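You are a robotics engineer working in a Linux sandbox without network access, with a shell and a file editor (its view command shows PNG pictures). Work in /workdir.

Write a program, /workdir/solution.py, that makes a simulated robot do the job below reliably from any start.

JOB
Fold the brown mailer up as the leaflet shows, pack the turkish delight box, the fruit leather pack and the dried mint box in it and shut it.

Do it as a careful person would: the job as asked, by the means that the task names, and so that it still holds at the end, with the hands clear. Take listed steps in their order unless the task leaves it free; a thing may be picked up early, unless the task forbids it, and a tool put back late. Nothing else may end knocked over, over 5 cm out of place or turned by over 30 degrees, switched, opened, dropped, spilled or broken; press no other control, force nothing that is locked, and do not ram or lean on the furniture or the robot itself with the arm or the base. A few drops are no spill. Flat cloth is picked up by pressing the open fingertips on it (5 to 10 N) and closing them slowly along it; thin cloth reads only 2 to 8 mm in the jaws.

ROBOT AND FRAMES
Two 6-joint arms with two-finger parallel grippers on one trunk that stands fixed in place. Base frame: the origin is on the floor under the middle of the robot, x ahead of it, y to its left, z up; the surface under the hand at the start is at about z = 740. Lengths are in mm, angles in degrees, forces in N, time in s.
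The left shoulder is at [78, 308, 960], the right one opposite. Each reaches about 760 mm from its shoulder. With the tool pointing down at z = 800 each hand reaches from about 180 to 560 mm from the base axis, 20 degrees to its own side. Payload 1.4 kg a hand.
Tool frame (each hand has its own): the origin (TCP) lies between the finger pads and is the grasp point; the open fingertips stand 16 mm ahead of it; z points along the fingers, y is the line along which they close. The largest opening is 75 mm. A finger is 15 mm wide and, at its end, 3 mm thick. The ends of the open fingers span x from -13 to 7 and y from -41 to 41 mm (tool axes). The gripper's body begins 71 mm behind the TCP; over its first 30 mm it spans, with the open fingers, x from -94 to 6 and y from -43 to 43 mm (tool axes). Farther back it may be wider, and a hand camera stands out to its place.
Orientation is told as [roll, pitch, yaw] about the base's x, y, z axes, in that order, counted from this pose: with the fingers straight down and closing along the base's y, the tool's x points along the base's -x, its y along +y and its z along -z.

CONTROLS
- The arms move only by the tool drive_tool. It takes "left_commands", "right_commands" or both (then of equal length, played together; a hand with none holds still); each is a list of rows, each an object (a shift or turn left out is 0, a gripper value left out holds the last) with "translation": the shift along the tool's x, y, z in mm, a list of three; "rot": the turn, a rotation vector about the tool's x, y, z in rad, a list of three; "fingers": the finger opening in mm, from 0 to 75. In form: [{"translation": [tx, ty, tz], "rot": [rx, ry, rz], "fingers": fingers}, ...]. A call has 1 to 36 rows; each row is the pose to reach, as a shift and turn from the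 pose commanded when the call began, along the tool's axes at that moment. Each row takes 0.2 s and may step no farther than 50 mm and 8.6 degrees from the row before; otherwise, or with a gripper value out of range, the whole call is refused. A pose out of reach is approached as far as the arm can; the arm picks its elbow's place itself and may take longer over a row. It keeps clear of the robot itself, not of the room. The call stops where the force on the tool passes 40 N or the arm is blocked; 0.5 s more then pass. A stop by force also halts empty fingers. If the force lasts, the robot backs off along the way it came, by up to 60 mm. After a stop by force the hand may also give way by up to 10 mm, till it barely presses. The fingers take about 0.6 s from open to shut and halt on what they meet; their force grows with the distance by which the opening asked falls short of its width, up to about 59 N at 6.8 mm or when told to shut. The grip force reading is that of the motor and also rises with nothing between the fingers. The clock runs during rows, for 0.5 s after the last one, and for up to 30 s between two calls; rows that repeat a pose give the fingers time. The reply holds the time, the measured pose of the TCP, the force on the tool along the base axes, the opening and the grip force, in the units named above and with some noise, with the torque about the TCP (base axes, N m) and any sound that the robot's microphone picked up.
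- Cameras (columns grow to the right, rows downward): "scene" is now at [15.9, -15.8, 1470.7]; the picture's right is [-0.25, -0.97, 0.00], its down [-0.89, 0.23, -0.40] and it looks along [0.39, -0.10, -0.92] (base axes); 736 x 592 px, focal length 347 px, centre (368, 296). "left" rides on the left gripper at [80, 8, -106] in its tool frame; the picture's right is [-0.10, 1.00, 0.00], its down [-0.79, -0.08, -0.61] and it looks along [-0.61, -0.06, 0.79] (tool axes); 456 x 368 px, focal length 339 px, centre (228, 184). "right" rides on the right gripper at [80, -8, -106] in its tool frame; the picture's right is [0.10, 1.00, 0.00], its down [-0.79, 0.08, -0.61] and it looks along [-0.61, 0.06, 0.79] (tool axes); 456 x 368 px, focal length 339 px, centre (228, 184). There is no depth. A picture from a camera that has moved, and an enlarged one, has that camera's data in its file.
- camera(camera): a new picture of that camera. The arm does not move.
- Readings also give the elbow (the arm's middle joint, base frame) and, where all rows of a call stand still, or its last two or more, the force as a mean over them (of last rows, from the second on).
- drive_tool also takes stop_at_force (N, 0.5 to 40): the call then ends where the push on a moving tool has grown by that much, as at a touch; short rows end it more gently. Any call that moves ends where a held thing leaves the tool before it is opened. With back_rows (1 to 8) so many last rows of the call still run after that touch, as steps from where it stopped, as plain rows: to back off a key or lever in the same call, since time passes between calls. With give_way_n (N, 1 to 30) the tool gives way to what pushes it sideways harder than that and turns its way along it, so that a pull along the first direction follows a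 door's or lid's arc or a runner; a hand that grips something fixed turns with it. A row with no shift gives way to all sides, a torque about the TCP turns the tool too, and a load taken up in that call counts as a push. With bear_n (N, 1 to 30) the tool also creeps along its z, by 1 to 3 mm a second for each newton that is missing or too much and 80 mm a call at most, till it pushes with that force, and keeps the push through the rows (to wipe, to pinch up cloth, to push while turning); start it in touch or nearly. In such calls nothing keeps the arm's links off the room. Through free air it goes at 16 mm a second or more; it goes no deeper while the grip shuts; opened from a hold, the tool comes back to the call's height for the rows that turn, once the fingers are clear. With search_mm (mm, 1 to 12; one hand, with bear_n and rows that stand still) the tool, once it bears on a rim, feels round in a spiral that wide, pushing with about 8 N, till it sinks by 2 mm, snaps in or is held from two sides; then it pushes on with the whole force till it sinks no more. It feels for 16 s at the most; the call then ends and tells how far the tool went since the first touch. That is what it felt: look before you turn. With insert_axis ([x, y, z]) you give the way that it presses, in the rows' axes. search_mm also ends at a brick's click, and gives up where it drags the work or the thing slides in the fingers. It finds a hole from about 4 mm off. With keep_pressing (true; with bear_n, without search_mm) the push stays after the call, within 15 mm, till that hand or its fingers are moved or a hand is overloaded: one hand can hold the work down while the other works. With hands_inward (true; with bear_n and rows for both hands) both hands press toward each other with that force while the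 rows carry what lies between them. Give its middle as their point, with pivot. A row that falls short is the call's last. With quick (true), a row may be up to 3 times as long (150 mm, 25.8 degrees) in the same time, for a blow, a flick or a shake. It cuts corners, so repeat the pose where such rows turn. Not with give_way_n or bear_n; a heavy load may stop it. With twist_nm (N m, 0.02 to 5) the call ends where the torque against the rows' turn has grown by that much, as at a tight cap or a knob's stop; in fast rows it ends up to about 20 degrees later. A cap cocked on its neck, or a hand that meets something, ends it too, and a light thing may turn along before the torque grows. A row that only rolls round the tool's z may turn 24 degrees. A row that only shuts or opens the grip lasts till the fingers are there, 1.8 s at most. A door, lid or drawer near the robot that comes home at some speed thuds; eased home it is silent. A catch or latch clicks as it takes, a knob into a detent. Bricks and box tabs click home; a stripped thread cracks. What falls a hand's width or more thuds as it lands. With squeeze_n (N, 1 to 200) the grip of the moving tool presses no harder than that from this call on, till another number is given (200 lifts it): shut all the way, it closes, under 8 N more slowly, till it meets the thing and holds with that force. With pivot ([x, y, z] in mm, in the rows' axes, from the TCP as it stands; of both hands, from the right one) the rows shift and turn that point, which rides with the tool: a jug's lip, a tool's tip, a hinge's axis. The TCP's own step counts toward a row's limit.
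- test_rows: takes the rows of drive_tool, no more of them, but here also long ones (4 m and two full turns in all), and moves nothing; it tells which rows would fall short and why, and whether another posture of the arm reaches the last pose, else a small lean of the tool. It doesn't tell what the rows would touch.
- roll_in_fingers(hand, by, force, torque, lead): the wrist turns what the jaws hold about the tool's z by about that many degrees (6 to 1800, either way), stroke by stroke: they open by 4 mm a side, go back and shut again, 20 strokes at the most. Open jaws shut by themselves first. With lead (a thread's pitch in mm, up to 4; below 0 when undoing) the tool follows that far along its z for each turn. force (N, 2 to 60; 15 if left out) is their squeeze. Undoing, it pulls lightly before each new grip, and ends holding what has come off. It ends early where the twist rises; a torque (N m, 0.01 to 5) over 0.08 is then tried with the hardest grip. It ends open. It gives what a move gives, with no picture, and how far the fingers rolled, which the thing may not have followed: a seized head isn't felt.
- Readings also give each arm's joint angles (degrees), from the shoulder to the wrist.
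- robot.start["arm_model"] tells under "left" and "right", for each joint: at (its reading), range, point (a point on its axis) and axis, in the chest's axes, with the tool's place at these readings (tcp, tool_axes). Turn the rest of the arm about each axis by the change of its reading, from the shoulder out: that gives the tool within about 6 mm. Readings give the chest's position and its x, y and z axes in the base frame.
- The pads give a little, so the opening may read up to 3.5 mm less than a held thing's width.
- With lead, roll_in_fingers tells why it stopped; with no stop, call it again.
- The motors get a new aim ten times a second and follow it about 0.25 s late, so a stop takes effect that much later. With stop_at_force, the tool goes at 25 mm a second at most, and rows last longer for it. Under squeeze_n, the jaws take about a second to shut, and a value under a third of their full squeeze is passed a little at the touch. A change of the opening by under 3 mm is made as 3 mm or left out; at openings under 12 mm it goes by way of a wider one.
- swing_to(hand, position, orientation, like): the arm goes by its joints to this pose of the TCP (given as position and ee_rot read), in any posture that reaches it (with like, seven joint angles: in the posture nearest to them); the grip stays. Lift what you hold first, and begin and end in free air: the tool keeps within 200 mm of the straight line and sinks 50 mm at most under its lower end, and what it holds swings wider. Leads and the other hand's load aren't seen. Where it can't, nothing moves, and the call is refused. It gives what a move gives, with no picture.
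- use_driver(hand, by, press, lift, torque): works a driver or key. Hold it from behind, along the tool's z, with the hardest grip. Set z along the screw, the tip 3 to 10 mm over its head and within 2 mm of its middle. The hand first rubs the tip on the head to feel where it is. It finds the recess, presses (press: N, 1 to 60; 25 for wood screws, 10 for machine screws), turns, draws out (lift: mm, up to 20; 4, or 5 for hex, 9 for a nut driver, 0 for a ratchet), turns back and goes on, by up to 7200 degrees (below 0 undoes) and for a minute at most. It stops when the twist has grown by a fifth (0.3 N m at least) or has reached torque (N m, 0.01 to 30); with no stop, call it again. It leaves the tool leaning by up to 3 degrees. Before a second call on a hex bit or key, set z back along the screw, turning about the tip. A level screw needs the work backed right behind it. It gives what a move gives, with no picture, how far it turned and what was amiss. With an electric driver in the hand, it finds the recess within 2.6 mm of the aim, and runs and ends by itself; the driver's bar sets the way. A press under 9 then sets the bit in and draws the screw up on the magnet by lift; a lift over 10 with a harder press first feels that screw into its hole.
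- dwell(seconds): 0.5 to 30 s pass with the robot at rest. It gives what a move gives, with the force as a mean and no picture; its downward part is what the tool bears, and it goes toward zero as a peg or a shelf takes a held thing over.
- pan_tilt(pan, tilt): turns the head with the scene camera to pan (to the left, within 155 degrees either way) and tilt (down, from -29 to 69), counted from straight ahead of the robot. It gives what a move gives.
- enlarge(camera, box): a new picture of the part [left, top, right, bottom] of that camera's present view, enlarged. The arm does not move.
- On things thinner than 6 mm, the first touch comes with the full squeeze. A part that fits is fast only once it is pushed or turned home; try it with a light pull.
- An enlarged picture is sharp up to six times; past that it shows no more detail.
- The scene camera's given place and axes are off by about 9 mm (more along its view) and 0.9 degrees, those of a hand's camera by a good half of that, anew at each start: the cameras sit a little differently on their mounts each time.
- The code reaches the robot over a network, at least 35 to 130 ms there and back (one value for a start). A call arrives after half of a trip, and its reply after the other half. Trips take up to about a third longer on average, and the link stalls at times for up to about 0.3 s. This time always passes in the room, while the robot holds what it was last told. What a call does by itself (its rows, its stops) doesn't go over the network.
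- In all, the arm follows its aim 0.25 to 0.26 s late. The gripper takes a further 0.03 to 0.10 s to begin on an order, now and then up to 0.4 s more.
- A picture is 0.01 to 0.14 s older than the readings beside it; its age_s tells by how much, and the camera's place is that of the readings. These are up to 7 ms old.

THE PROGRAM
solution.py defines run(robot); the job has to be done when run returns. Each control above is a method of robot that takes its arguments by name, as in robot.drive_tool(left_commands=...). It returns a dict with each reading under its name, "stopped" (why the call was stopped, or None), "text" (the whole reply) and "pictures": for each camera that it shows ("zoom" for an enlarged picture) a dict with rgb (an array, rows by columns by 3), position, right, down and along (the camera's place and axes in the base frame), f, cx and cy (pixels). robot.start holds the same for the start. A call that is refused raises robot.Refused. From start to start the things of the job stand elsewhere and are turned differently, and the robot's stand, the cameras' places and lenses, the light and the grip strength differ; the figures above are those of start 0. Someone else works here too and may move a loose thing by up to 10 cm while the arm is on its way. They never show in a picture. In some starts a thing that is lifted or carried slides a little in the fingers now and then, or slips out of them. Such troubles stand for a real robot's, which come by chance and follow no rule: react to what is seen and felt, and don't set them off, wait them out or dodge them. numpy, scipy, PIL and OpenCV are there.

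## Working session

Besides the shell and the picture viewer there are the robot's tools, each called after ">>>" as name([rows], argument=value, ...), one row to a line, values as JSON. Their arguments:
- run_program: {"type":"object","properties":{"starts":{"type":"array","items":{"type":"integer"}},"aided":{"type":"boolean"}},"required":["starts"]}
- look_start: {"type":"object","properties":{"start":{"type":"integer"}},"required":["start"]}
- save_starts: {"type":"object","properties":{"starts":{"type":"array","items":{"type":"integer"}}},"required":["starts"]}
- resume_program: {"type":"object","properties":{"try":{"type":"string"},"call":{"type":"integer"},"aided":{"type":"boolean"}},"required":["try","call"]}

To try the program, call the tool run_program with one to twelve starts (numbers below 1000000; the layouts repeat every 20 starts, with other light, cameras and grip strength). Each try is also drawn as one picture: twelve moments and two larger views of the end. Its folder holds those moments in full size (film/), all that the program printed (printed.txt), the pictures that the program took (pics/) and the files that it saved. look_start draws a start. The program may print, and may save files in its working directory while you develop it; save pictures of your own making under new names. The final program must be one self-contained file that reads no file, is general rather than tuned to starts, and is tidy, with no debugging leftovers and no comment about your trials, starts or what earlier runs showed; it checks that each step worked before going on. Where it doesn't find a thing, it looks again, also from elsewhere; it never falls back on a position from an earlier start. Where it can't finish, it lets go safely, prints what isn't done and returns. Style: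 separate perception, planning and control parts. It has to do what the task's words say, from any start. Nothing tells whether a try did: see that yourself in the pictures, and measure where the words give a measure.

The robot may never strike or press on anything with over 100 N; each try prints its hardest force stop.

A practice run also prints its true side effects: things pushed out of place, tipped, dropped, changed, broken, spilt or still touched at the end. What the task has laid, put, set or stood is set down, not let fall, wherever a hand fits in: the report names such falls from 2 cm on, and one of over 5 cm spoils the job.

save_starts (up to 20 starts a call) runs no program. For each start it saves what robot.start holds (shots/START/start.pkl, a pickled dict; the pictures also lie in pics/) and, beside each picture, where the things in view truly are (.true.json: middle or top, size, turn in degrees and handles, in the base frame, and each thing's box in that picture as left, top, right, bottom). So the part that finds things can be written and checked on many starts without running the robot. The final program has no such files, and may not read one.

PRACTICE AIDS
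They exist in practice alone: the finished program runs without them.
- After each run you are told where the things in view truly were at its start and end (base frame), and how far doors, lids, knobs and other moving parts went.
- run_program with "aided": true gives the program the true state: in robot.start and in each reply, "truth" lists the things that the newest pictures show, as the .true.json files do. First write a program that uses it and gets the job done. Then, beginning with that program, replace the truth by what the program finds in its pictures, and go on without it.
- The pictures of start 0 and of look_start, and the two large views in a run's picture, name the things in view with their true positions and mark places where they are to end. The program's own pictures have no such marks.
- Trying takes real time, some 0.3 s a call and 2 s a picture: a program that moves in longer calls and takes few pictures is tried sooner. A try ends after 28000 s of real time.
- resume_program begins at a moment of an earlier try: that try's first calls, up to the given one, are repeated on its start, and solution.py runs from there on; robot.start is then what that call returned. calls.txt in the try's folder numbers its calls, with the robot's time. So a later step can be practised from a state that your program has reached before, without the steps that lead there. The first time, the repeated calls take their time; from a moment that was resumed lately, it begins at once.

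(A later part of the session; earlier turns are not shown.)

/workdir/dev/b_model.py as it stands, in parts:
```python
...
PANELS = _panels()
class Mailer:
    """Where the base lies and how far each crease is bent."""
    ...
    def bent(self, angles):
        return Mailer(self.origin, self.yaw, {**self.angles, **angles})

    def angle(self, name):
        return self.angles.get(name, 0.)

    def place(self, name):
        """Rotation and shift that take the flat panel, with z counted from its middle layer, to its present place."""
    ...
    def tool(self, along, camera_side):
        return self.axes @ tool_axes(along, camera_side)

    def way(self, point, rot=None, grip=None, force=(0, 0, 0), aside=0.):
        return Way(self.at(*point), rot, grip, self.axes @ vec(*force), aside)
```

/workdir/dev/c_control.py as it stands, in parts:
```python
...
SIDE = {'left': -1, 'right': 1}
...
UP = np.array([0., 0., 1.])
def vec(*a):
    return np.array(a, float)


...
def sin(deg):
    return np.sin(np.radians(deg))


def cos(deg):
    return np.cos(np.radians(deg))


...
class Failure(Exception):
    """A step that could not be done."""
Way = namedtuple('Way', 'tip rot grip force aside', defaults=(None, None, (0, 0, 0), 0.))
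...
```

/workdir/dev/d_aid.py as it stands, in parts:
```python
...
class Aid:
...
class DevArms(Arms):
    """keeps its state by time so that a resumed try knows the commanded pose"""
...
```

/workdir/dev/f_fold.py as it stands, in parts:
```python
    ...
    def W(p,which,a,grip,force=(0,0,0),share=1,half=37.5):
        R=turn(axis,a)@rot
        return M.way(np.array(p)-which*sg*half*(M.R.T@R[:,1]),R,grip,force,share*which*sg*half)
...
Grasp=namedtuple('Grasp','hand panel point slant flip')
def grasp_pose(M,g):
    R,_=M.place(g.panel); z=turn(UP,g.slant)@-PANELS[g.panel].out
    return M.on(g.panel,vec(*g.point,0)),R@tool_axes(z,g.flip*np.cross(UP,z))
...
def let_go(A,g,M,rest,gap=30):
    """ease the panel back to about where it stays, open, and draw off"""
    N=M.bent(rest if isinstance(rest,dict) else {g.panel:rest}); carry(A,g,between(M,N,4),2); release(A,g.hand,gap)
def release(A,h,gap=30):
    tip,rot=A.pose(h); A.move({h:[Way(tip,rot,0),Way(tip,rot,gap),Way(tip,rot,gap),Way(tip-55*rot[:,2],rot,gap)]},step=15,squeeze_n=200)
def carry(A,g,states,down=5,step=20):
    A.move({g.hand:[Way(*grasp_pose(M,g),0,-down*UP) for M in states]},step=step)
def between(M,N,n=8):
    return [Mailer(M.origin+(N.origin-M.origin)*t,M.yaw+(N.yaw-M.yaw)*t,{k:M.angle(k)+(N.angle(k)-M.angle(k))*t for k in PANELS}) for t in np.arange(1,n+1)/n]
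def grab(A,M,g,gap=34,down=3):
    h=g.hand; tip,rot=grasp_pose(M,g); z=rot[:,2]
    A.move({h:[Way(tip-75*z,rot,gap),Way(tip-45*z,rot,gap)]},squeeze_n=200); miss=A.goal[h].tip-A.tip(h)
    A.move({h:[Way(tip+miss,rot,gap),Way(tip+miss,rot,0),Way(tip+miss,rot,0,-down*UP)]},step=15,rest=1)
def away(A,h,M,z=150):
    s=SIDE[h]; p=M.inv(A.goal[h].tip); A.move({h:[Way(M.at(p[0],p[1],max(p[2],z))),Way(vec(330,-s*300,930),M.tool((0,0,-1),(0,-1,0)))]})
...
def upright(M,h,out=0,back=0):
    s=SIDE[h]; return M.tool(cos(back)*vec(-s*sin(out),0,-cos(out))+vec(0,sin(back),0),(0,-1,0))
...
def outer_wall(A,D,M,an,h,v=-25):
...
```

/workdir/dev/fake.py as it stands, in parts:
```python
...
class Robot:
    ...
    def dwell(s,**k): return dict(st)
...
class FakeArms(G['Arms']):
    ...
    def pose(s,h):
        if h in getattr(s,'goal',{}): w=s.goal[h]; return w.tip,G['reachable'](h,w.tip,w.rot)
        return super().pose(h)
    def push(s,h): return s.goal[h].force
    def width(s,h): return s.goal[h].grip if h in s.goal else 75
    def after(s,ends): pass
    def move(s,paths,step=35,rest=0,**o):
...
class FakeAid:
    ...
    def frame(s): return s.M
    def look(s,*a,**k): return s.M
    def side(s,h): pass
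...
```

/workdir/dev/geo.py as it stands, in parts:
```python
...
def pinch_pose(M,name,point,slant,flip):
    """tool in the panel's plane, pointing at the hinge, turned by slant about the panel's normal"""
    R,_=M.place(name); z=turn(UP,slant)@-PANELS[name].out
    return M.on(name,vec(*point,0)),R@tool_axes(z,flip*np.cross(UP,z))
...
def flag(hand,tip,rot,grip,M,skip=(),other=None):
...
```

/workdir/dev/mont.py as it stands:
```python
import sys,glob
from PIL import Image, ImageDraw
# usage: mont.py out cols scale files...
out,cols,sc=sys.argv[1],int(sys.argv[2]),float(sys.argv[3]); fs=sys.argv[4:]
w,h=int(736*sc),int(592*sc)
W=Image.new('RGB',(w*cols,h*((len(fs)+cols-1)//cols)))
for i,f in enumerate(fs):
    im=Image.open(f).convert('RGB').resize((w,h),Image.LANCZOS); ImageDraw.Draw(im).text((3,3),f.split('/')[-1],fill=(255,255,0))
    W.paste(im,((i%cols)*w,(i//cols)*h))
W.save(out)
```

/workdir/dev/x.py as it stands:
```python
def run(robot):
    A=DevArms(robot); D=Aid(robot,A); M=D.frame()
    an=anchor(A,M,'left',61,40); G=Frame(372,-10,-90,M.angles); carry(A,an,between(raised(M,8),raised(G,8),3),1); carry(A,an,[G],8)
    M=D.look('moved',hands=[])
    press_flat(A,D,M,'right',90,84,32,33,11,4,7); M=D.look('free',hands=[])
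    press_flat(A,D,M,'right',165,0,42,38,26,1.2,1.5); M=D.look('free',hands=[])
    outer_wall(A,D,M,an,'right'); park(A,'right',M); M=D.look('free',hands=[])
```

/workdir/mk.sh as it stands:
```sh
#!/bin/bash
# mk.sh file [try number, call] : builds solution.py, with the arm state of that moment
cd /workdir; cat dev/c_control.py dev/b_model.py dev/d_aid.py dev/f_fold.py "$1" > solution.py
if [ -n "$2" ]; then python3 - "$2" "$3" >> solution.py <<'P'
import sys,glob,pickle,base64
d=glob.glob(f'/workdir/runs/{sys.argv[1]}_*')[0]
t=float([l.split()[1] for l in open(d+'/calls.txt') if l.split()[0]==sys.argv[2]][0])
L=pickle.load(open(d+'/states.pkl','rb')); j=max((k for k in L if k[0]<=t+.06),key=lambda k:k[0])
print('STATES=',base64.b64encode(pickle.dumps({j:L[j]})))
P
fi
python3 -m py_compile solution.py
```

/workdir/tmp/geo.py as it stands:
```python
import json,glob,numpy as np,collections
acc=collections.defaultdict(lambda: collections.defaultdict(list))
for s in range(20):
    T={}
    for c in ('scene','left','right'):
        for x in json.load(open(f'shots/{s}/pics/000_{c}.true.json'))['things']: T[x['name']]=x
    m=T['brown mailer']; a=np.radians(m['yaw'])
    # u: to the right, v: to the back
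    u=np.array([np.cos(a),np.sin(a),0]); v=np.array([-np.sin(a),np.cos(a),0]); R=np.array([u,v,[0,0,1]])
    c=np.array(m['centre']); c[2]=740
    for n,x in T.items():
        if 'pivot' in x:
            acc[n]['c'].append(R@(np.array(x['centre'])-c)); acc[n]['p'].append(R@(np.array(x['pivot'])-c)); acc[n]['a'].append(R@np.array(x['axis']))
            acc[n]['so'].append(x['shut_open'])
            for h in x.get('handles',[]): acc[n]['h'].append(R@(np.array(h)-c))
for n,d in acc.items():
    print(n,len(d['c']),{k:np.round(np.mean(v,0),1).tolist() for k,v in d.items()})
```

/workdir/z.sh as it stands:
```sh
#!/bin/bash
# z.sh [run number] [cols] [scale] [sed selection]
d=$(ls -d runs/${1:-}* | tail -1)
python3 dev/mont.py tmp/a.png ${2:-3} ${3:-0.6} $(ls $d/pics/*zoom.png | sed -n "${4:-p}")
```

```bash
cd /workdir; ls runs/038_start7/pics | tail -12; ./z.sh 038 3 0.55 '1,3p;6,8p'; head -5 runs/038_start7/printed.txt
```

```text
264_zoom.json
264_zoom.png
266_zoom.json
266_zoom.png
269_zoom.json
269_zoom.png
271_zoom.json
271_zoom.png
275_zoom.json
275_zoom.png
278_zoom.json
278_zoom.png
state 352.4 352.5 0.5
[moved] F=87 lbe=69 lfe=83 liw=48 lwt=3 rfe=77 riw=61 rwt=4 | [388.0, -20.0, 742.0] -84.0 0 |
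[in] F=87 lfe=82 lwt=3 rbe=98 rfe=77 riw=60 rlw=1 rwt=4 | [378.0, 24.0, 741.0] -80.0 0 | r:[87.6 80.4 22.7] e[-20.1  -1.6  -9.3] w0.0 F[-0.4  0.2 -0.3]
[flat] F=87 lfe=82 lwt=3 rbe=100 rfe=77 riw=60 rlw=1 rwt=4 | [378.0, 24.0, 742.0] -80.0 0 | r:[95.7 77.2  0.1] e[-12.1  -4.9 -10.9] w0.0 F[ 0.7  0.4 -3.6]
[free] F=87 lbe=69 lfe=82 liw=48 lwt=3 rbe=70 rfe=77 riw=60 rwt=4 | [378.0, 25.0, 742.0] -80.0 0 |
```

View /workdir/tmp/a.png

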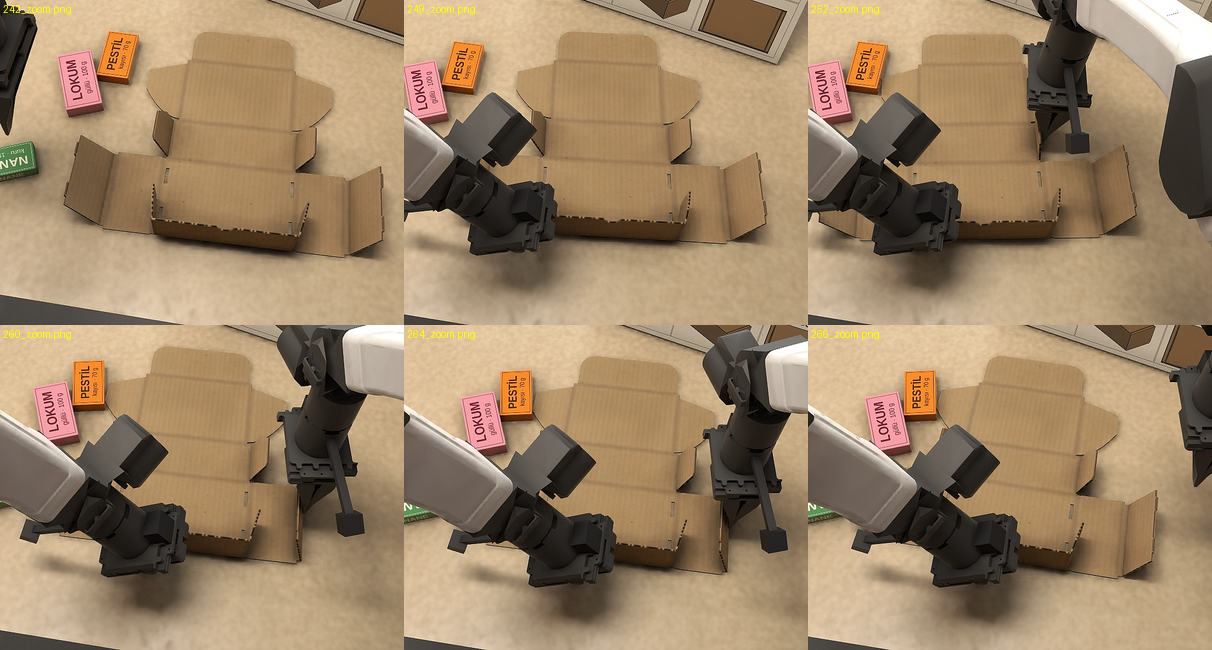

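```bash
cd /workdir; python3 - <<'E'
s=open('dev/f_fold.py').read()
s=s.replace('''def grab(A,M,g,gap=34,down=3):
    h=g.hand; tip,rot=grasp_pose(M,g); z=rot[:,2]
''','''def held(A,h):
    if not .8<A.width(h)<5: raise Failure(f'{h} holds nothing {A.width(h)}')
def grab(A,M,g,gap=34,down=3):
    h=g.hand; tip,rot=grasp_pose(M,g); z=-M.place(g.panel)[0]@PANELS[g.panel].out if 'wall' in g.panel else rot[:,2]
''')
s=s.replace('''Way(tip+miss,rot,0,-down*UP)]},step=15,rest=1)
''','''Way(tip+miss,rot,0,-down*UP)]},step=15,rest=1); held(A,h)
''')
s=s.replace('''def release(A,h,gap=30):
    tip,rot=A.pose(h); A.move({h:[Way(tip,rot,0),Way(tip,rot,gap),Way(tip,rot,gap),Way(tip-55*rot[:,2],rot,gap)]},step=15,squeeze_n=200)''','''def release(A,h,gap=30,off=None):
    tip,rot=A.pose(h); A.move({h:[Way(tip,rot,0),Way(tip,rot,gap),Way(tip,rot,gap),Way(tip+55*(-rot[:,2] if off is None else off),rot,gap)]},step=15,squeeze_n=200)''')
open('dev/f_fold.py','w').write(s)
E
sed -i "s/anchor(A,M,'left',61,40)/anchor(A,M,'left',48,40)/" dev/x.py
./mk.sh dev/x.py 037 200; python3 dev/fake.py 372 -10 -90 "{'front wall':86}" 2>&1 | tail -3; sed -i 's/def width(s,h): return s.goal\[h\].grip if h in s.goal else 75/def width(s,h): return max(2,s.goal[h].grip) if h in s.goal else 75/' dev/fake.py;  python3 dev/fake.py 372 -10 -90 "{'front wall':86}" 2>&1 | tail
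```

```text
    if not .8<A.width(h)<5: raise Failure(f'{h} holds nothing {A.width(h)}')
                            ^^^^^^^^^^^^^^^^^^^^^^^^^^^^^^^^^^^^^^^^^^^^^^^^
Failure: left holds nothing 0.0
dry run done
```

>>> resume_program(try="037_start7", call=200, aided=true)

```text
start 7: the program ran to its end; ended at 410 s after 33 calls; force stops 0; side effects: parcel front is still touched; picture: runs/039_start7/film.png
truly, at the start (base frame, mm): brown mailer middle [322.0, -32.0, 741.0], turned -76.0 degrees; turkish delight box middle [512.0, 265.0, 751.0], turned 23.0 degrees; brown mailer inside top [326.0, -31.0, 743.0], turned -76.0 degrees; fruit leather pack middle [563.0, 176.0, 749.0], turned 8.0 degrees; dried mint box middle [366.0, 329.0, 749.0], turned 113.0 degrees; brown mailer right outer wall middle [352.0, -155.0, 741.0], turned to -0.0 degrees (shut 90.0, open 0.0); brown mailer front wall middle [236.0, -53.0, 741.0], turned to 0.0 degrees (shut 90.0, open 0.0); brown mailer back wall middle [409.0, -11.0, 741.0], turned to -0.0 degrees (shut 90.0, open 0.0); brown mailer right front ear middle [265.0, -165.0, 741.0], turned to -0.0 degrees (shut 90.0, open 0.0); brown mailer right back ear middle [435.0, -123.0, 741.0], turned to 0.0 degrees (shut 90.0, open 0.0); brown mailer right wall top middle [361.0, -189.0, 741.0], turned to 0.0 degrees (shut 90.0, open 0.0); brown mailer right inner wall middle [369.0, -224.0, 741.0], turned to 0.0 degrees (shut 90.0, open 0.0); brown mailer left outer wall middle [293.0, 90.0, 741.0], turned to -0.0 degrees (shut 90.0, open 0.0); brown mailer left inner wall middle [276.0, 159.0, 741.0], turned to 0.0 degrees (shut 90.0, open 0.0); brown mailer left front ear middle [210.0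, 59.0, 741.0], turned to -0.0 degrees (shut 90.0, open 0.0); brown mailer left back ear middle [380.0, 100.0, 741.0], turned to 0.0 degrees (shut 90.0, open 0.0)
truly, at the end (base frame, mm): brown mailer middle [362.0, 3.0, 742.0], turned -86.0 degrees; turkish delight box middle [511.0, 266.0, 751.0], turned 23.0 degrees; brown mailer inside top [366.0, 3.0, 743.0], turned -86.0 degrees; fruit leather pack middle [568.0, 221.0, 749.0], turned 1.0 degrees; dried mint box middle [366.0, 329.0, 749.0], turned 113.0 degrees; brown mailer left front ear middle [323.0, 94.0, 773.0], turned to 82.4 degrees (shut 90.0, open 0.0); brown mailer front wall middle [305.0, -1.0, 774.0], turned to 89.5 degrees (shut 90.0, open 0.0); brown mailer left outer wall middle [352.0, 129.0, 742.0], turned to 0.4 degrees (shut 90.0, open 0.0); brown mailer left wall top middle [350.0, 165.0, 742.0], turned to 3.1 degrees (shut 90.0, open 0.0); brown mailer left inner wall middle [348.0, 188.0, 767.0], turned to 48.3 degrees (shut 90.0, open 0.0); brown mailer left back ear middle [442.0, 108.0, 765.0], turned to 69.5 degrees (shut 90.0, open 0.0); brown mailer right front ear middle [337.0, -90.0, 773.0], turned to 86.1 degrees (shut 90.0, open 0.0); brown mailer back wall middle [451.0, 10.0, 742.0], turned to -0.0 degrees (shut 90.0, open 0.0); brown mailer right outer wall middle [370.0, -111.0, 767.0], turned to 50.1 degrees (shut 90.0, open 0.0); brown mailer right inner wall middle [370.0, -113.0, 819.0], turned to 80.8 degrees (shut 90.0, open 0.0); brown mailer right wall top middle [371.0, -134.0, 794.0], turned to 4.4 degrees (shut 90.0, open 0.0)
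truly, parts that move: brown mailer right outer wall turns from 90 (shut) to 0 (open) degrees: -0 at the start, -0 to 90.4 on the way, 50.1 at the end; brown mailer front wall turns from 90 (shut) to 0 (open) degrees: 0 at the start, 0 to 89.5 on the way, 89.5 at the end; brown mailer back wall turns from 90 (shut) to 0 (open) degrees: -0 at the start, -0 to 0.1 on the way, -0 at the end; brown mailer right front ear turns from 90 (shut) to 0 (open) degrees: -0 at the start, -0 to 90 on the way, 86.1 at the end; brown mailer right back ear turns from 90 (shut) to 0 (open) degrees: 0 at the start, 0 to 172 on the way, 101.7 at the end; brown mailer right wall top turns from 90 (shut) to 0 (open) degrees: 0 at the start, 0 to 12.5 on the way, 4.4 at the end; brown mailer right inner wall turns from 90 (shut) to 0 (open) degrees: 0 at the start, 0 to 139.3 on the way, 80.8 at the end; brown mailer left outer wall turns from 90 (shut) to 0 (open) degrees: -0 at the start, -0 to 0.6 on the way, 0.4 at the end
state 352.4 352.5 0.5
[moved] F=87 lbe=70 lfe=82 liw=48 lwt=3 rbe=69 rfe=77 riw=61 row=1 | [368.0, -6.0, 742.0] -88.0 0 |
[in] F=87 lfe=82 liw=48 lwt=3 rbe=157 rfe=77 rlw=1 row=1 | [368.0, -6.0, 742.0] -88.0 0 | r:[40.8 80.4 23.9] e[-16.2  -3.6  -8.1] w0.0 F[-0.6  0.2  0.5]
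[flat] F=87 lfe=82 liw=48 lwt=3 rbe=172 rfe=77 rlw=1 row=1 | [368.0, -6.0, 741.0] -88.0 0 | r:[43.9 81.1  8.7] e[-13.1  -2.9  -2.3] w0.0 F[ 1.1  0.3 -4.7]
[free] F=87 lbe=70 lfe=82 liw=48 lwt=3 rbe=102 rfe=77 riw=61 row=1 | [368.0, -6.0, 742.0] -88.0 0 |
[in] F=87 lbe=70 lfe=82 liw=48 lwt=3 rbe=102 rfe=77 riw=123 row=6 rwt=12 | [368.0, -6.0, 742.0] -88.0 0 | r:[126.5  -1.8  41.6] e[-0.5 -1.8 -0.4] w0.0 F[-1.   0.2 -0.7]
[flat] F=87 lbe=70 lfe=82 liw=48 lwt=3 rbe=102 rfe=77 riw=139 rwt=12 | [368.0, -6.0, 742.0] -88.0 0 | r:[124.9  -1.4  25.8] e[-2.1 -1.4 -0.2] w0.0 F[-0.2  0.2 -1.4]
[free] F=87 lbe=70 lfe=82 liw=48 lwt=3 rfe=77 riw=81 row=1 rwt=4 | [368.0, -6.0, 742.0] -88.0 0 |
[under] F=76 lbe=70 lfe=82 liw=48 lwt=3 rbe=102 rfe=77 riw=81 row=1 rwt=4 | [371.0, -9.0, 794.0] -87.0 11 | r:[154.  -30.2  22.6] e[-2.4  0.4  2.6] w0.0 F[1.  0.  0.3]
[down] F=89 lbe=70 lfe=82 liw=48 lwt=3 rbe=102 rfe=82 riw=81 row=30 rwt=4 | [361.0, 3.0, 742.0] -86.0 0 | r:[149.8 -24.5  26.2] e[-3.7 -0.8  4.2] w0.0 F[-0.2  0.3  1.2]
[up] F=90 lbe=70 lfe=82 liw=48 lwt=3 rbe=102 rfe=90 riw=81 row=90 rwt=4 | [362.0, 3.0, 742.0] -86.0 0 | r:[ 92.8 -21.5  58.5] e[-11.3   1.5   4.9] w0.0 F[-2.1  0.2 -0.2]
[free] F=90 lbe=70 lfe=82 liw=48 lwt=3 rfe=86 riw=81 row=50 rwt=4 | [362.0, 3.0, 742.0] -86.0 0 |
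```

```bash
cd /workdir
cat >> dev/f_fold.py <<'E'
def back_wall(A,D,M,to=86):
    n='left back ear'; g=Grasp('left',n,(-122,92),0,-1)
    grab(A,M,g); N=M.bent({n:90}); carry(A,g,[N],3); N2=N.bent({'back wall':64}); carry(A,g,between(N,N2,6),4); A.robot.dwell(seconds=5); D.look('back 1',hands=['left'])
    let_go(A,g,N2,{'back wall':33,n:M.angle(n)},30); M=D.look('free',hands=[])
    g=Grasp('left',n,(-122,92),-42,-1); grab(A,M,g); N=M.bent({n:90}); carry(A,g,[N],3); N2=N.bent({'back wall':to}); carry(A,g,between(N,N2,6),6)
    return g,N2
def straddle(M,h,t1,deep,grip,force=(0,0,0),back=28,v=0,off=0):
    """outer finger along the outer wall, its tip so deep below the wall's top edge"""
    s=SIDE[h]; e=vec(s*cos(t1),0,sin(t1)); n=vec(-s*sin(t1),0,cos(t1))
    return M.way(vec(s*93.4,v,1.5)+(65-deep)*e+(grip/2-1.5-off)*n,M.tool(-cos(back)*e+vec(0,sin(back),0),(0,-1,0)),grip,force)
def roll_over(A,D,M,h):
    s=SIDE[h]; t=M.angle(h+' outer wall'); n=lambda a: vec(-s*sin(a),0,cos(a)); W=lambda *a,**k: straddle(M,h,*a,**k)
    A.move({h:[W(t,-90,60,off=10),W(t,-25,60,off=10)]}); D.look('near',hands=[h])
    A.move({h:[W(t,18,60,off=10),W(t,18,50)]},step=12); D.look('on',hands=[h]); D.side(h)
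    A.move({h:[W(a,18,50,2.5*(a-t)/40*n(a)) for a in np.linspace(t,90,6)]},step=12); D.look('up',hands=[h]); D.side(h)
    A.move({h:[W(90,32,40,2*n(90)),W(90,38,28,n(90))]},step=8); D.look('down',hands=[h]); D.side(h)
    A.move({h:[W(90,38,18),W(90,38,10)]},step=8,rest=1); D.look('ten',hands=[h]); D.side(h)
    A.move({h:[W(90,38,0,off=-5)]},step=8,rest=3); D.look('shut',hands=[h]); D.side(h)
E
cat > dev/x.py <<'E'
def run(robot):
    A=DevArms(robot); D=Aid(robot,A); M=D.frame()
    release(A,'left',off=UP); A.move({'left':[M.way((-60,-40,130)),M.way((-110,80,130),upright(M,'left'))]}); M=D.look('free',hands=[])
    g,N=back_wall(A,D,M); M=D.look('held',hands=['left'])
    roll_over(A,D,M,'right')
E
./mk.sh dev/x.py 039 233; tail -2 runs/039_start7/calls.txt; python3 dev/fake.py 362 3 -86 "{'front wall':86,'left back ear':70,'right outer wall':50}" 2>&1 | tail
```

```text
232 409.4 s drive_tool
233 409.5 s enlarge
move 6 carry:429 TABLE 11 ('left', 'cam', 11)/12
move 9 grab:436 left leans 37
move 10 grab:437 left leans 30
move 11 carry:429 left leans 28
move 12 carry:429 left leans 22
dry run done
```

```bash
cd /workdir; cat > tmp/t2.py <<'E'
exec(open('/workdir/dev/geo.py').read())
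A=range(0,95,5); print('raise back wall by left ear',list(A))
pre={'front wall':87,'right front ear':84,'left front ear':84,'left back ear':90,'right back ear':100,'left inner wall':48,'right outer wall':50,'right inner wall':81}
for x,y,yaw in ((362,3,-86),(340,0,-90),(380,0,-90),(340,60,-90)):
  M0=Mailer((x,y,740),yaw,pre)
  for f in (-1,1):
    print(x,y,yaw,f,*[f"{sl}:"+''.join(flag('left',*pinch_pose(M0.bent({'back wall':a}),'left back ear',(-122,92),sl,f),0,M0.bent({'back wall':a}),('left back ear',)) for a in A) for sl in (0,-10,-20,-30,-42,-50)])
E
python3 tmp/t2.py
```

```text
raise back wall by left ear [0, 5, 10, 15, 20, 25, 30, 35, 40, 45, 50, 55, 60, 65, 70, 75, 80, 85, 90]
362 3 -86 -1 0:#############ttt444 -10:###############ttt4 -20:R4##############ctt -30:RRR4#############ct -42:RRRRR4############c -50:RRRRRR4############
362 3 -86 1 0:6666666666666666666 -10:6666666666666666666 -20:6666666666666666666 -30:6666666666666666666 -42:RR66666666666666666 -50:RRR6666666666666666
340 0 -90 -1 0:#############ttt444 -10:###############ttt4 -20:R4##############ctt -30:RRR##############ct -42:RRRRR4############c -50:RRRRRR4############
340 0 -90 1 0:6666666666666666666 -10:6666666666666666666 -20:6666666666666666666 -30:6666666666666666666 -42:R666666666666666666 -50:RRR6666666666666666
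380 0 -90 -1 0:#############ttt444 -10:R##############ttt4 -20:RRR#############ctt -30:RRRR3############ct -42:RRRRRR3###########c -50:RRRRRRRR###########
380 0 -90 1 0:6666666666666666666 -10:6666666666666666666 -20:6666666666666666666 -30:R666666666666666666 -42:RRR6666666666666666 -50:RRRRR66666666666666
340 60 -90 -1 0:#############tt4444 -10:###############t444 -20:4###############ct4 -30:RR4##############ct -42:RRRR4#############c -50:RRRRR4#############
340 60 -90 1 0:6666666666666666666 -10:6666666666666666666 -20:6666666666666666666 -30:6666666666666666666 -42:6666666666666666666 -50:RR66666666666666666
```

```bash
cd /workdir; sed -i "s/g=Grasp('left',n,(-122,92),0,-1)/g=Grasp('left',n,(-122,92),-9,-1)/; s/N.bent({'back wall':64})/N.bent({'back wall':68})/; s/{'back wall':33,n/{'back wall':35,n/; s/(-122,92),-42,-1)/(-122,92),-45,-1)/" dev/f_fold.py; ./mk.sh dev/x.py 039 233;  python3 dev/fake.py 362 3 -86 "{'front wall':86,'left back ear':70,'right outer wall':50}" 2>&1 | tail
```

```text
move 9 grab:436 left leans 41
move 10 grab:437 left leans 33
move 11 carry:429 left leans 31
move 12 carry:429 left leans 25
dry run done
```

>>> resume_program(try="039_start7", call=233, aided=true)

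```text
start 7: the program ran to its end; ended at 463 s after 35 calls; force stops 0; side effects: parcel left back ear is still touched; parcel right side is still touched; parcel right roll is still touched; parcel right inner is still touched; picture: runs/040_start7/film.png
truly, at the start (base frame, mm): brown mailer middle [322.0, -32.0, 741.0], turned -76.0 degrees; turkish delight box middle [512.0, 265.0, 751.0], turned 23.0 degrees; brown mailer inside top [326.0, -31.0, 743.0], turned -76.0 degrees; fruit leather pack middle [563.0, 176.0, 749.0], turned 8.0 degrees; dried mint box middle [366.0, 329.0, 749.0], turned 113.0 degrees; brown mailer right outer wall middle [352.0, -155.0, 741.0], turned to -0.0 degrees (shut 90.0, open 0.0); brown mailer front wall middle [236.0, -53.0, 741.0], turned to 0.0 degrees (shut 90.0, open 0.0); brown mailer back wall middle [409.0, -11.0, 741.0], turned to -0.0 degrees (shut 90.0, open 0.0); brown mailer right front ear middle [265.0, -165.0, 741.0], turned to -0.0 degrees (shut 90.0, open 0.0); brown mailer right back ear middle [435.0, -123.0, 741.0], turned to 0.0 degrees (shut 90.0, open 0.0); brown mailer right wall top middle [361.0, -189.0, 741.0], turned to 0.0 degrees (shut 90.0, open 0.0); brown mailer right inner wall middle [369.0, -224.0, 741.0], turned to 0.0 degrees (shut 90.0, open 0.0); brown mailer left outer wall middle [293.0, 90.0, 741.0], turned to -0.0 degrees (shut 90.0, open 0.0); brown mailer left inner wall middle [276.0, 159.0, 741.0], turned to 0.0 degrees (shut 90.0, open 0.0); brown mailer left front ear middle [210.0, 59.0, 741.0], turned to -0.0 degrees (shut 90.0, open 0.0); brown mailer left back ear middle [380.0, 100.0, 741.0], turned to 0.0 degrees (shut 90.0, open 0.0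)
truly, at the end (base frame, mm): brown mailer middle [371.0, 15.0, 741.0], turned -80.0 degrees; turkish delight box middle [511.0, 266.0, 751.0], turned 23.0 degrees; brown mailer inside top [375.0, 16.0, 743.0], turned -80.0 degrees; fruit leather pack middle [568.0, 221.0, 749.0], turned 1.0 degrees; dried mint box middle [366.0, 329.0, 749.0], turned 113.0 degrees; brown mailer right wall top middle [387.0, -74.0, 810.0], turned to -18.3 degrees (shut 90.0, open 0.0); brown mailer right inner wall middle [382.0, -45.0, 803.0], turned to 122.9 degrees (shut 90.0, open 0.0); brown mailer left back ear middle [395.0, 111.0, 779.0], turned to 89.3 degrees (shut 90.0, open 0.0); brown mailer right outer wall middle [387.0, -75.0, 774.0], turned to 93.3 degrees (shut 90.0, open 0.0); brown mailer left front ear middle [320.0, 101.0, 775.0], turned to 82.3 degrees (shut 90.0, open 0.0); brown mailer right front ear middle [340.0, -62.0, 774.0], turned to 142.1 degrees (shut 90.0, open 0.0); brown mailer left outer wall middle [348.0, 139.0, 742.0], turned to 0.6 degrees (shut 90.0, open 0.0); brown mailer left wall top middle [342.0, 174.0, 742.0], turned to 3.1 degrees (shut 90.0, open 0.0); brown mailer left inner wall middle [338.0, 197.0, 768.0], turned to 48.2 degrees (shut 90.0, open 0.0); brown mailer front wall middle [312.0, 4.0, 774.0], turned to 84.8 degrees (shut 90.0, open 0.0); brown mailer left lid wing middle [442.0, 136.0, 856.0], turned to 0.9 degrees (shut 90.0, open 0.0)
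truly, parts that move: brown mailer right outer wall turns from 90 (shut) to 0 (open) degrees: -0 at the start, -0 to 93.4 on the way, 93.3 at the end; brown mailer front wall turns from 90 (shut) to 0 (open) degrees: 0 at the start, 0 to 89.5 on the way, 84.8 at the end; brown mailer back wall turns from 90 (shut) to 0 (open) degrees: -0 at the start, -0 to 72.2 on the way, 72.2 at the end; brown mailer right front ear turns from 90 (shut) to 0 (open) degrees: -0 at the start, -0 to 142.1 on the way, 142.1 at the end; brown mailer right back ear turns from 90 (shut) to 0 (open) degrees: 0 at the start, 0 to 172 on the way, 143.6 at the end; brown mailer right wall top turns from 90 (shut) to 0 (open) degrees: 0 at the start, -18.3 to 12.5 on the way, -18.3 at the end; brown mailer right inner wall turns from 90 (shut) to 0 (open) degrees: 0 at the start, 0 to 139.3 on the way, 122.9 at the end; brown mailer left outer wall turns from 90 (shut) to 0 (open) degrees: -0 at the start, -0 to 1.5 on the way, 0.6 at the end
state 409.4 409.5 0.3
[free] F=87 lbe=70 lfe=82 liw=48 llw=1 lwt=3 riw=81 rwt=4 | [362.0, 3.0, 742.0] -86.0 0 |
[back 1] B=69 F=87 lbe=88 lfe=82 liw=48 llw=1 lwt=3 rbe=102 tuck=1 | [363.0, 2.0, 741.0] -84.0 0 | l:[-86.6  40.   46.9] e[ 3.  -2.3  0.5] w1.9 F[-0.2  1.9 -5.2]
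[free] B=33 F=87 lbe=69 lfe=82 liw=48 llw=1 lwt=3 riw=81 rwt=4 | [363.0, 3.0, 742.0] -84.0 0 |
[held] B=72 F=86 lbe=88 lfe=82 liw=48 llw=1 lwt=3 lid=-1 rbe=102 rfe=86 | [365.0, 4.0, 742.0] -82.0 0 | l:[-85.7  25.6  38.5] e[ 2.6 -2.5 -0.7] w2.2 F[-0.6  0.3 -5.7]
[near] lbe=88 lfe=82 liw=48 llw=1 lwt=3 rbe=102 rfe=86 riw=81 row=48 rwt=4 | [366.0, 4.0, 742.0] -82.0 0 | r:[136.1  -4.5  80.9] e[-0.7 -3.5 -1.5] w60.2 F[ 0.9 -0.6  1.4]
[on] lbe=88 lfe=82 liw=48 llw=1 lwt=3 rbe=107 rfe=86 riw=108 row=55 rwt=8 | [366.0, 4.0, 741.0] -82.0 0 | r:[104.2  -3.8  55. ] e[-1.2 -2.8  2.3] w50.2 F[-0.6  1.  -0.8]
[up] F=86 lbe=89 lfe=82 liw=48 lwt=3 rbe=141 rfe=98 riw=100 row=91 rwt=7 | [367.0, 8.0, 741.0] -81.0 0 | r:[65.3 -1.  62. ] e[-8.2  2.8 13.5] w50.5 F[-2.7  3.8 -8.2]
[down] F=85 lbe=89 lfe=82 liw=48 lwt=3 rbe=143 rfe=141 riw=119 row=93 rwt=-14 | [371.0, 15.0, 741.0] -80.0 0 | r:[72.   0.5 61.9] e[-18.6  11.1  33.4] w37.5 F[ -0.    8.5 -16.4]
[ten] F=85 lbe=89 lfe=82 liw=48 lwt=3 rbe=143 rfe=142 riw=121 row=93 rwt=-17 | [371.0, 15.0, 741.0] -80.0 0 | r:[74.9  0.7 62.3] e[-24.7  11.6  33.8] w34.0 F[  3.    7.7 -14.6]
[shut] F=85 lbe=89 lfe=82 liw=48 lwt=3 rbe=144 rfe=142 riw=123 row=93 rwt=-18 | [371.0, 15.0, 741.0] -80.0 0 | r:[75.4  0.9 62.5] e[-24.2  11.9  34. ] w32.7 F[  2.9   7.9 -15. ]
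```

```bash
cd /workdir; ls runs/040_start7/pics/*zoom.png | tail -16; python3 dev/mont.py tmp/a.png 3 0.62 $(ls runs/040_start7/pics/*zoom.png | tail -12 | sed -n '1,6p;11,12p')
```

```text
runs/040_start7/pics/279_zoom.png
runs/040_start7/pics/284_zoom.png
runs/040_start7/pics/290_zoom.png
runs/040_start7/pics/293_zoom.png
runs/040_start7/pics/299_zoom.png
runs/040_start7/pics/301_zoom.png
runs/040_start7/pics/303_zoom.png
runs/040_start7/pics/304_zoom.png
runs/040_start7/pics/306_zoom.png
runs/040_start7/pics/307_zoom.png
runs/040_start7/pics/309_zoom.png
runs/040_start7/pics/310_zoom.png
runs/040_start7/pics/312_zoom.png
runs/040_start7/pics/313_zoom.png
runs/040_start7/pics/315_zoom.png
runs/040_start7/pics/316_zoom.png
```

View /workdir/tmp/a.png

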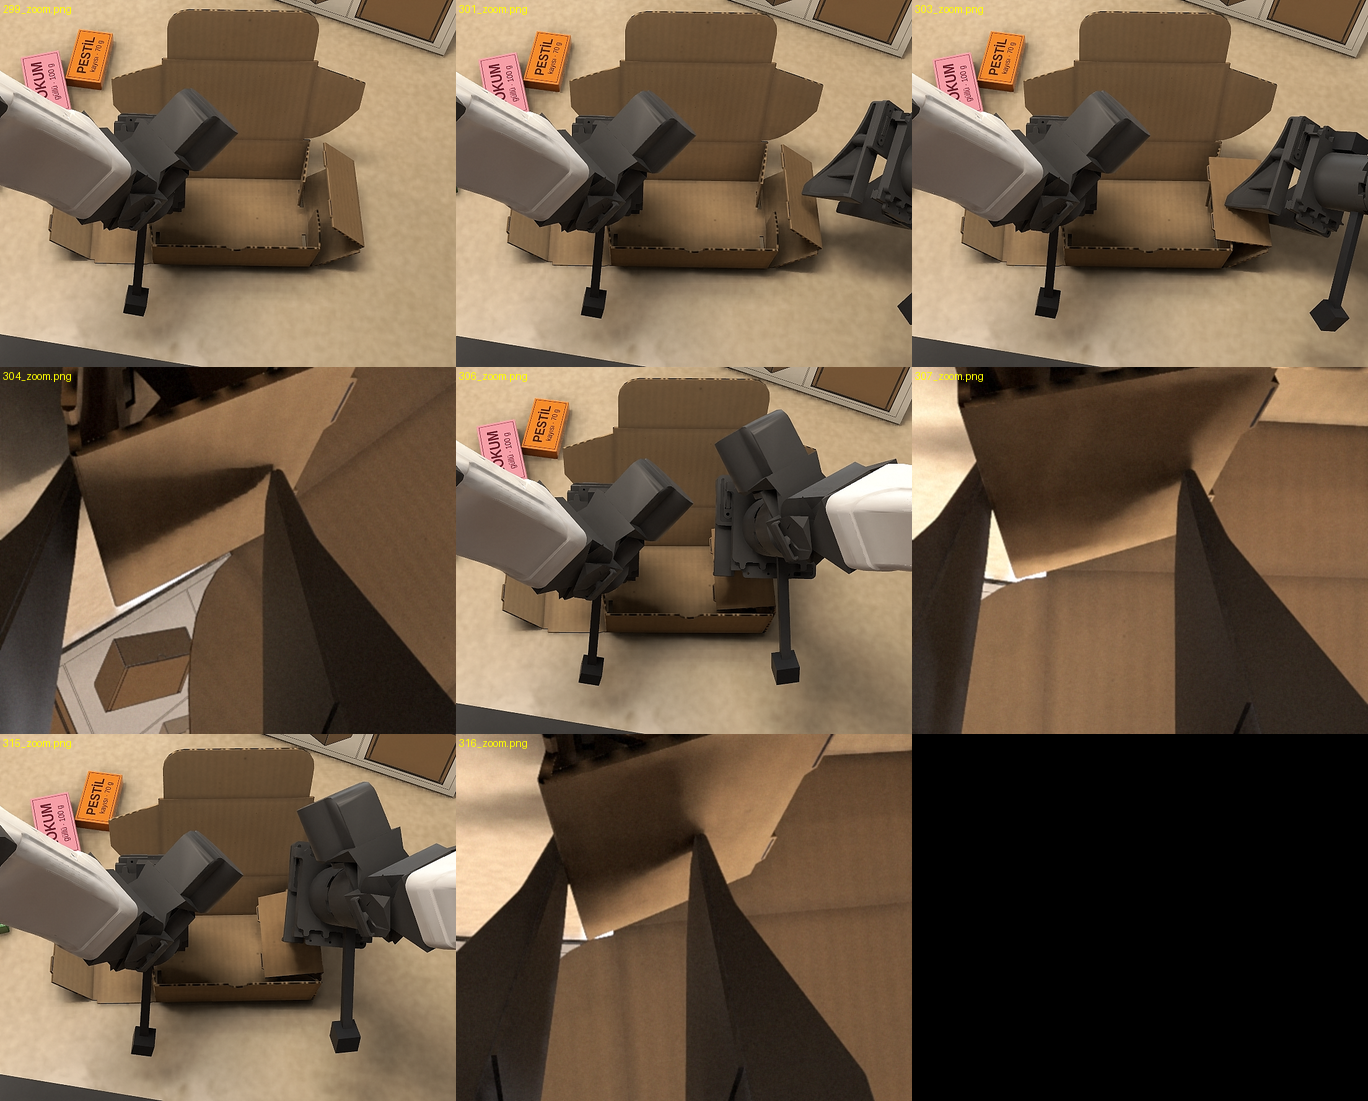

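```bash
cd /workdir; python3 - <<'E'
s=open('dev/f_fold.py').read()
i=s.index('def straddle')
s=s[:i]+'''def straddle(M,h,t1,r,tilt,grip,force=(0,0,0),back=28,v=0,off=0):
    """outer fingertip on the outer wall, r from its foot, the tool tilted outward from the wall"""
    s=SIDE[h]; e=lambda a: vec(s*cos(a),0,sin(a)); n=lambda a: vec(-s*sin(a),0,cos(a)); a=t1-tilt
    return M.way(vec(s*93.4,v,1.5)+r*e(t1)-(1.5+off)*n(t1)+grip/2*n(a),M.tool(-cos(back)*e(a)+vec(0,sin(back),0),(0,-1,0)),grip,force)
def roll_over(A,D,M,h):
    s=SIDE[h]; t=M.angle(h+' outer wall'); n=lambda a: vec(-s*sin(a),0,cos(a)); W=lambda *a,**k: straddle(M,h,*a,**k)
    P=W(t,50,25,54,off=8); z=M.axes@vec(s*cos(t-10),0,sin(t-10))
    A.move({h:[P._replace(tip=P.tip+90*z+30*UP),P._replace(tip=P.tip+45*z)]}); D.look('near',hands=[h])
    A.move({h:[P,W(t,50,25,50)]},step=12); D.look('on',hands=[h]); D.side(h)
    A.move({h:[W(a,50,25,50,2*(a-t)/40*n(a)) for a in np.linspace(t,90,6)]},step=12); D.look('up',hands=[h]); D.side(h)
    A.move({h:[W(90,42,12,45,2*n(90)),W(90,34,4,34,2*n(90))]},step=8); D.look('down',hands=[h]); D.side(h)
    A.move({h:[W(90,30,0,22,n(90)),W(90,30,0,16)]},step=8,rest=1); D.look('ten',hands=[h]); D.side(h)
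    A.move({h:[W(90,30,0,0,off=-5)]},step=8,rest=3); D.look('shut',hands=[h]); D.side(h)
'''
open('dev/f_fold.py','w').write(s)
E
cat > dev/x.py <<'E'
def run(robot):
    A=DevArms(robot); D=Aid(robot,A); M=D.look('free',hands=[]); n='left back ear'
    g=Grasp('left',n,(-122,92),-45,-1); h='left'
    tip,rot=grasp_pose(M,g); z=rot[:,2]; gap=34
    A.move({h:[Way(tip-75*z,rot,gap),Way(tip-45*z,rot,gap)]},squeeze_n=200); miss=A.goal[h].tip-A.tip(h); D.look('near',hands=[h])
    A.move({h:[Way(tip+miss,rot,gap)]},step=15); D.look('in',hands=[h]); D.side(h)
    A.move({h:[Way(tip+miss,rot,0),Way(tip+miss,rot,0,-3*UP)]},step=15,rest=1); D.look('shut',hands=[h]); D.side(h)
    N=M.bent({n:90}); carry(A,g,[N],3); D.look('90',hands=[h])
    for a in (50,70,86):
        N2=N.bent({'back wall':a}); carry(A,g,between(N,N2,3),6); N=N2; D.look(a,hands=[h])
E
grep -n enlarge runs/040_start7/calls.txt | tail -18 | head -6;
```

```text
227:227 396.6 s enlarge
230:230 404.6 s enlarge
233:233 409.5 s enlarge
237:237 416.6 s enlarge
243:243 430.8 s enlarge
246:246 435.6 s enlarge
```

```bash
cd /workdir; ./mk.sh dev/x.py 040 246; python3 dev/fake.py 363 3 -84 "{'front wall':86,'left back ear':70,'right outer wall':50,'back wall':33}"
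```

```text
dry run done
```

>>> resume_program(try="040_start7", call=246, aided=true)

```text
start 7: the program ran to its end; ended at 447 s after 18 calls; force stops 0; side effects: parcel left back ear is still touched; picture: runs/041_start7/film.png
truly, at the start (base frame, mm): brown mailer middle [322.0, -32.0, 741.0], turned -76.0 degrees; turkish delight box middle [512.0, 265.0, 751.0], turned 23.0 degrees; brown mailer inside top [326.0, -31.0, 743.0], turned -76.0 degrees; fruit leather pack middle [563.0, 176.0, 749.0], turned 8.0 degrees; dried mint box middle [366.0, 329.0, 749.0], turned 113.0 degrees; brown mailer right outer wall middle [352.0, -155.0, 741.0], turned to -0.0 degrees (shut 90.0, open 0.0); brown mailer front wall middle [236.0, -53.0, 741.0], turned to 0.0 degrees (shut 90.0, open 0.0); brown mailer back wall middle [409.0, -11.0, 741.0], turned to -0.0 degrees (shut 90.0, open 0.0); brown mailer right front ear middle [265.0, -165.0, 741.0], turned to -0.0 degrees (shut 90.0, open 0.0); brown mailer right back ear middle [435.0, -123.0, 741.0], turned to 0.0 degrees (shut 90.0, open 0.0); brown mailer right wall top middle [361.0, -189.0, 741.0], turned to 0.0 degrees (shut 90.0, open 0.0); brown mailer right inner wall middle [369.0, -224.0, 741.0], turned to 0.0 degrees (shut 90.0, open 0.0); brown mailer left outer wall middle [293.0, 90.0, 741.0], turned to -0.0 degrees (shut 90.0, open 0.0); brown mailer left inner wall middle [276.0, 159.0, 741.0], turned to 0.0 degrees (shut 90.0, open 0.0); brown mailer left front ear middle [210.0, 59.0, 741.0], turned to -0.0 degrees (shut 90.0, open 0.0); brown mailer left back ear middle [380.0, 100.0, 741.0], turned to 0.0 degrees (shut 90.0, open 0.0)
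truly, at the end (base frame, mm): brown mailer middle [366.0, 3.0, 741.0], turned -82.0 degrees; turkish delight box middle [511.0, 266.0, 751.0], turned 23.0 degrees; brown mailer inside top [370.0, 4.0, 743.0], turned -82.0 degrees; fruit leather pack middle [568.0, 221.0, 749.0], turned 1.0 degrees; dried mint box middle [366.0, 329.0, 749.0], turned 113.0 degrees; brown mailer left front ear middle [319.0, 91.0, 774.0], turned to 82.2 degrees (shut 90.0, open 0.0); brown mailer left outer wall middle [348.0, 128.0, 742.0], turned to 0.7 degrees (shut 90.0, open 0.0); brown mailer left wall top middle [343.0, 164.0, 743.0], turned to 3.1 degrees (shut 90.0, open 0.0); brown mailer left inner wall middle [340.0, 186.0, 768.0], turned to 48.1 degrees (shut 90.0, open 0.0); brown mailer back wall middle [440.0, 14.0, 768.0], turned to 54.7 degrees (shut 90.0, open 0.0); brown mailer front wall middle [308.0, -5.0, 774.0], turned to 86.3 degrees (shut 90.0, open 0.0); brown mailer left lid wing middle [476.0, 126.0, 839.0], turned to 0.9 degrees (shut 90.0, open 0.0); brown mailer lid middle [491.0, 21.0, 839.0], turned to -0.6 degrees (shut 90.0, open 0.0); brown mailer right back ear middle [431.0, -73.0, 781.0], turned to 101.4 degrees (shut 90.0, open 0.0); brown mailer right front ear middle [345.0, -92.0, 774.0], turned to 85.5 degrees (shut 90.0, open 0.0); brown mailer right outer wall middle [382.0, -111.0, 765.0], turned to 47.1 degrees (shut 90.0, open 0.0)
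truly, parts that move: brown mailer right outer wall turns from 90 (shut) to 0 (open) degrees: -0 at the start, -0 to 50.1 on the way, 47.1 at the end; brown mailer front wall turns from 90 (shut) to 0 (open) degrees: 0 at the start, 0 to 89.5 on the way, 86.3 at the end; brown mailer back wall turns from 90 (shut) to 0 (open) degrees: -0 at the start, -0 to 68.9 on the way, 54.7 at the end; brown mailer right front ear turns from 90 (shut) to 0 (open) degrees: -0 at the start, -0 to 86.1 on the way, 85.5 at the end; brown mailer right back ear turns from 90 (shut) to 0 (open) degrees: 0 at the start, 0 to 101.7 on the way, 101.4 at the end; brown mailer right wall top turns from 90 (shut) to 0 (open) degrees: 0 at the start, 0 to 4.4 on the way, 4.3 at the end; brown mailer right inner wall turns from 90 (shut) to 0 (open) degrees: 0 at the start, 0 to 80.8 on the way, 80.4 at the end; brown mailer left outer wall turns from 90 (shut) to 0 (open) degrees: -0 at the start, -0 to 2.5 on the way, 0.7 at the end
state 435.5 435.6 0.5
[free] B=33 F=87 lbe=69 lfe=82 liw=48 llw=1 lwt=3 riw=81 rwt=4 | [363.0, 3.0, 742.0] -84.0 0 |
[near] B=33 F=87 lbe=69 lfe=82 liw=48 llw=1 lwt=3 rwt=4 tuck=1 | [363.0, 3.0, 742.0] -84.0 0 | l:[-110.9   79.4   85.8] e[ 2.4 -0.7 -2.3] w32.9 F[-0.6  0.3  0.3]
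[in] B=33 F=87 lbe=69 lfe=82 liw=48 llw=1 lwt=3 rbe=102 tuck=1 | [364.0, 3.0, 746.0] -84.0 5 | l:[-102.3   66.9   44.9] e[ 1.9 -2.6 -3.3] w32.9 F[-0.9  0.6  1.6]
[shut] B=30 F=86 lbe=72 lfe=82 liw=48 llw=1 low=1 lwt=3 rbe=101 rwt=4 | [353.0, 13.0, 767.0] -94.0 27 | l:[-101.5   59.1   44.6] e[ 4.  -3.  -3.6] w1.9 F[-1.3  0.6 -1.3]
[90] B=30 F=86 lbe=90 lfe=82 liw=48 llw=1 low=2 lwt=3 rbe=101 rfe=86 | [372.0, 4.0, 768.0] -83.0 28 | l:[-88.3  58.   47.5] e[ 0.6 -3.1 -0.3] w1.9 F[ 0.2  0.4 -3.1]
[50] B=30 F=86 lbe=90 lfe=82 liw=48 llw=1 low=2 lwt=3 rbe=101 rfe=86 | [367.0, 3.0, 752.0] -83.0 11 | l:[-87.5  51.2  48.4] e[ 2.1 -1.2 -0.9] w1.9 F[-0.2  0.2 -5.9]
[70] B=39 F=86 lbe=89 lfe=82 liw=48 llw=1 low=1 lwt=3 rbe=101 rfe=86 | [365.0, 3.0, 741.0] -83.0 0 | l:[-86.3  36.7  44.9] e[ 3.2 -1.5 -0.9] w1.9 F[-0.5  0.2 -5.7]
[86] B=55 F=86 lbe=88 lfe=82 liw=48 llw=1 low=1 lwt=3 rbe=101 rfe=86 | [366.0, 3.0, 741.0] -82.0 0 | l:[-86.3  24.2  37.7] e[ 3.1 -3.  -1.4] w1.9 F[-0.9  0.1 -5. ]
```

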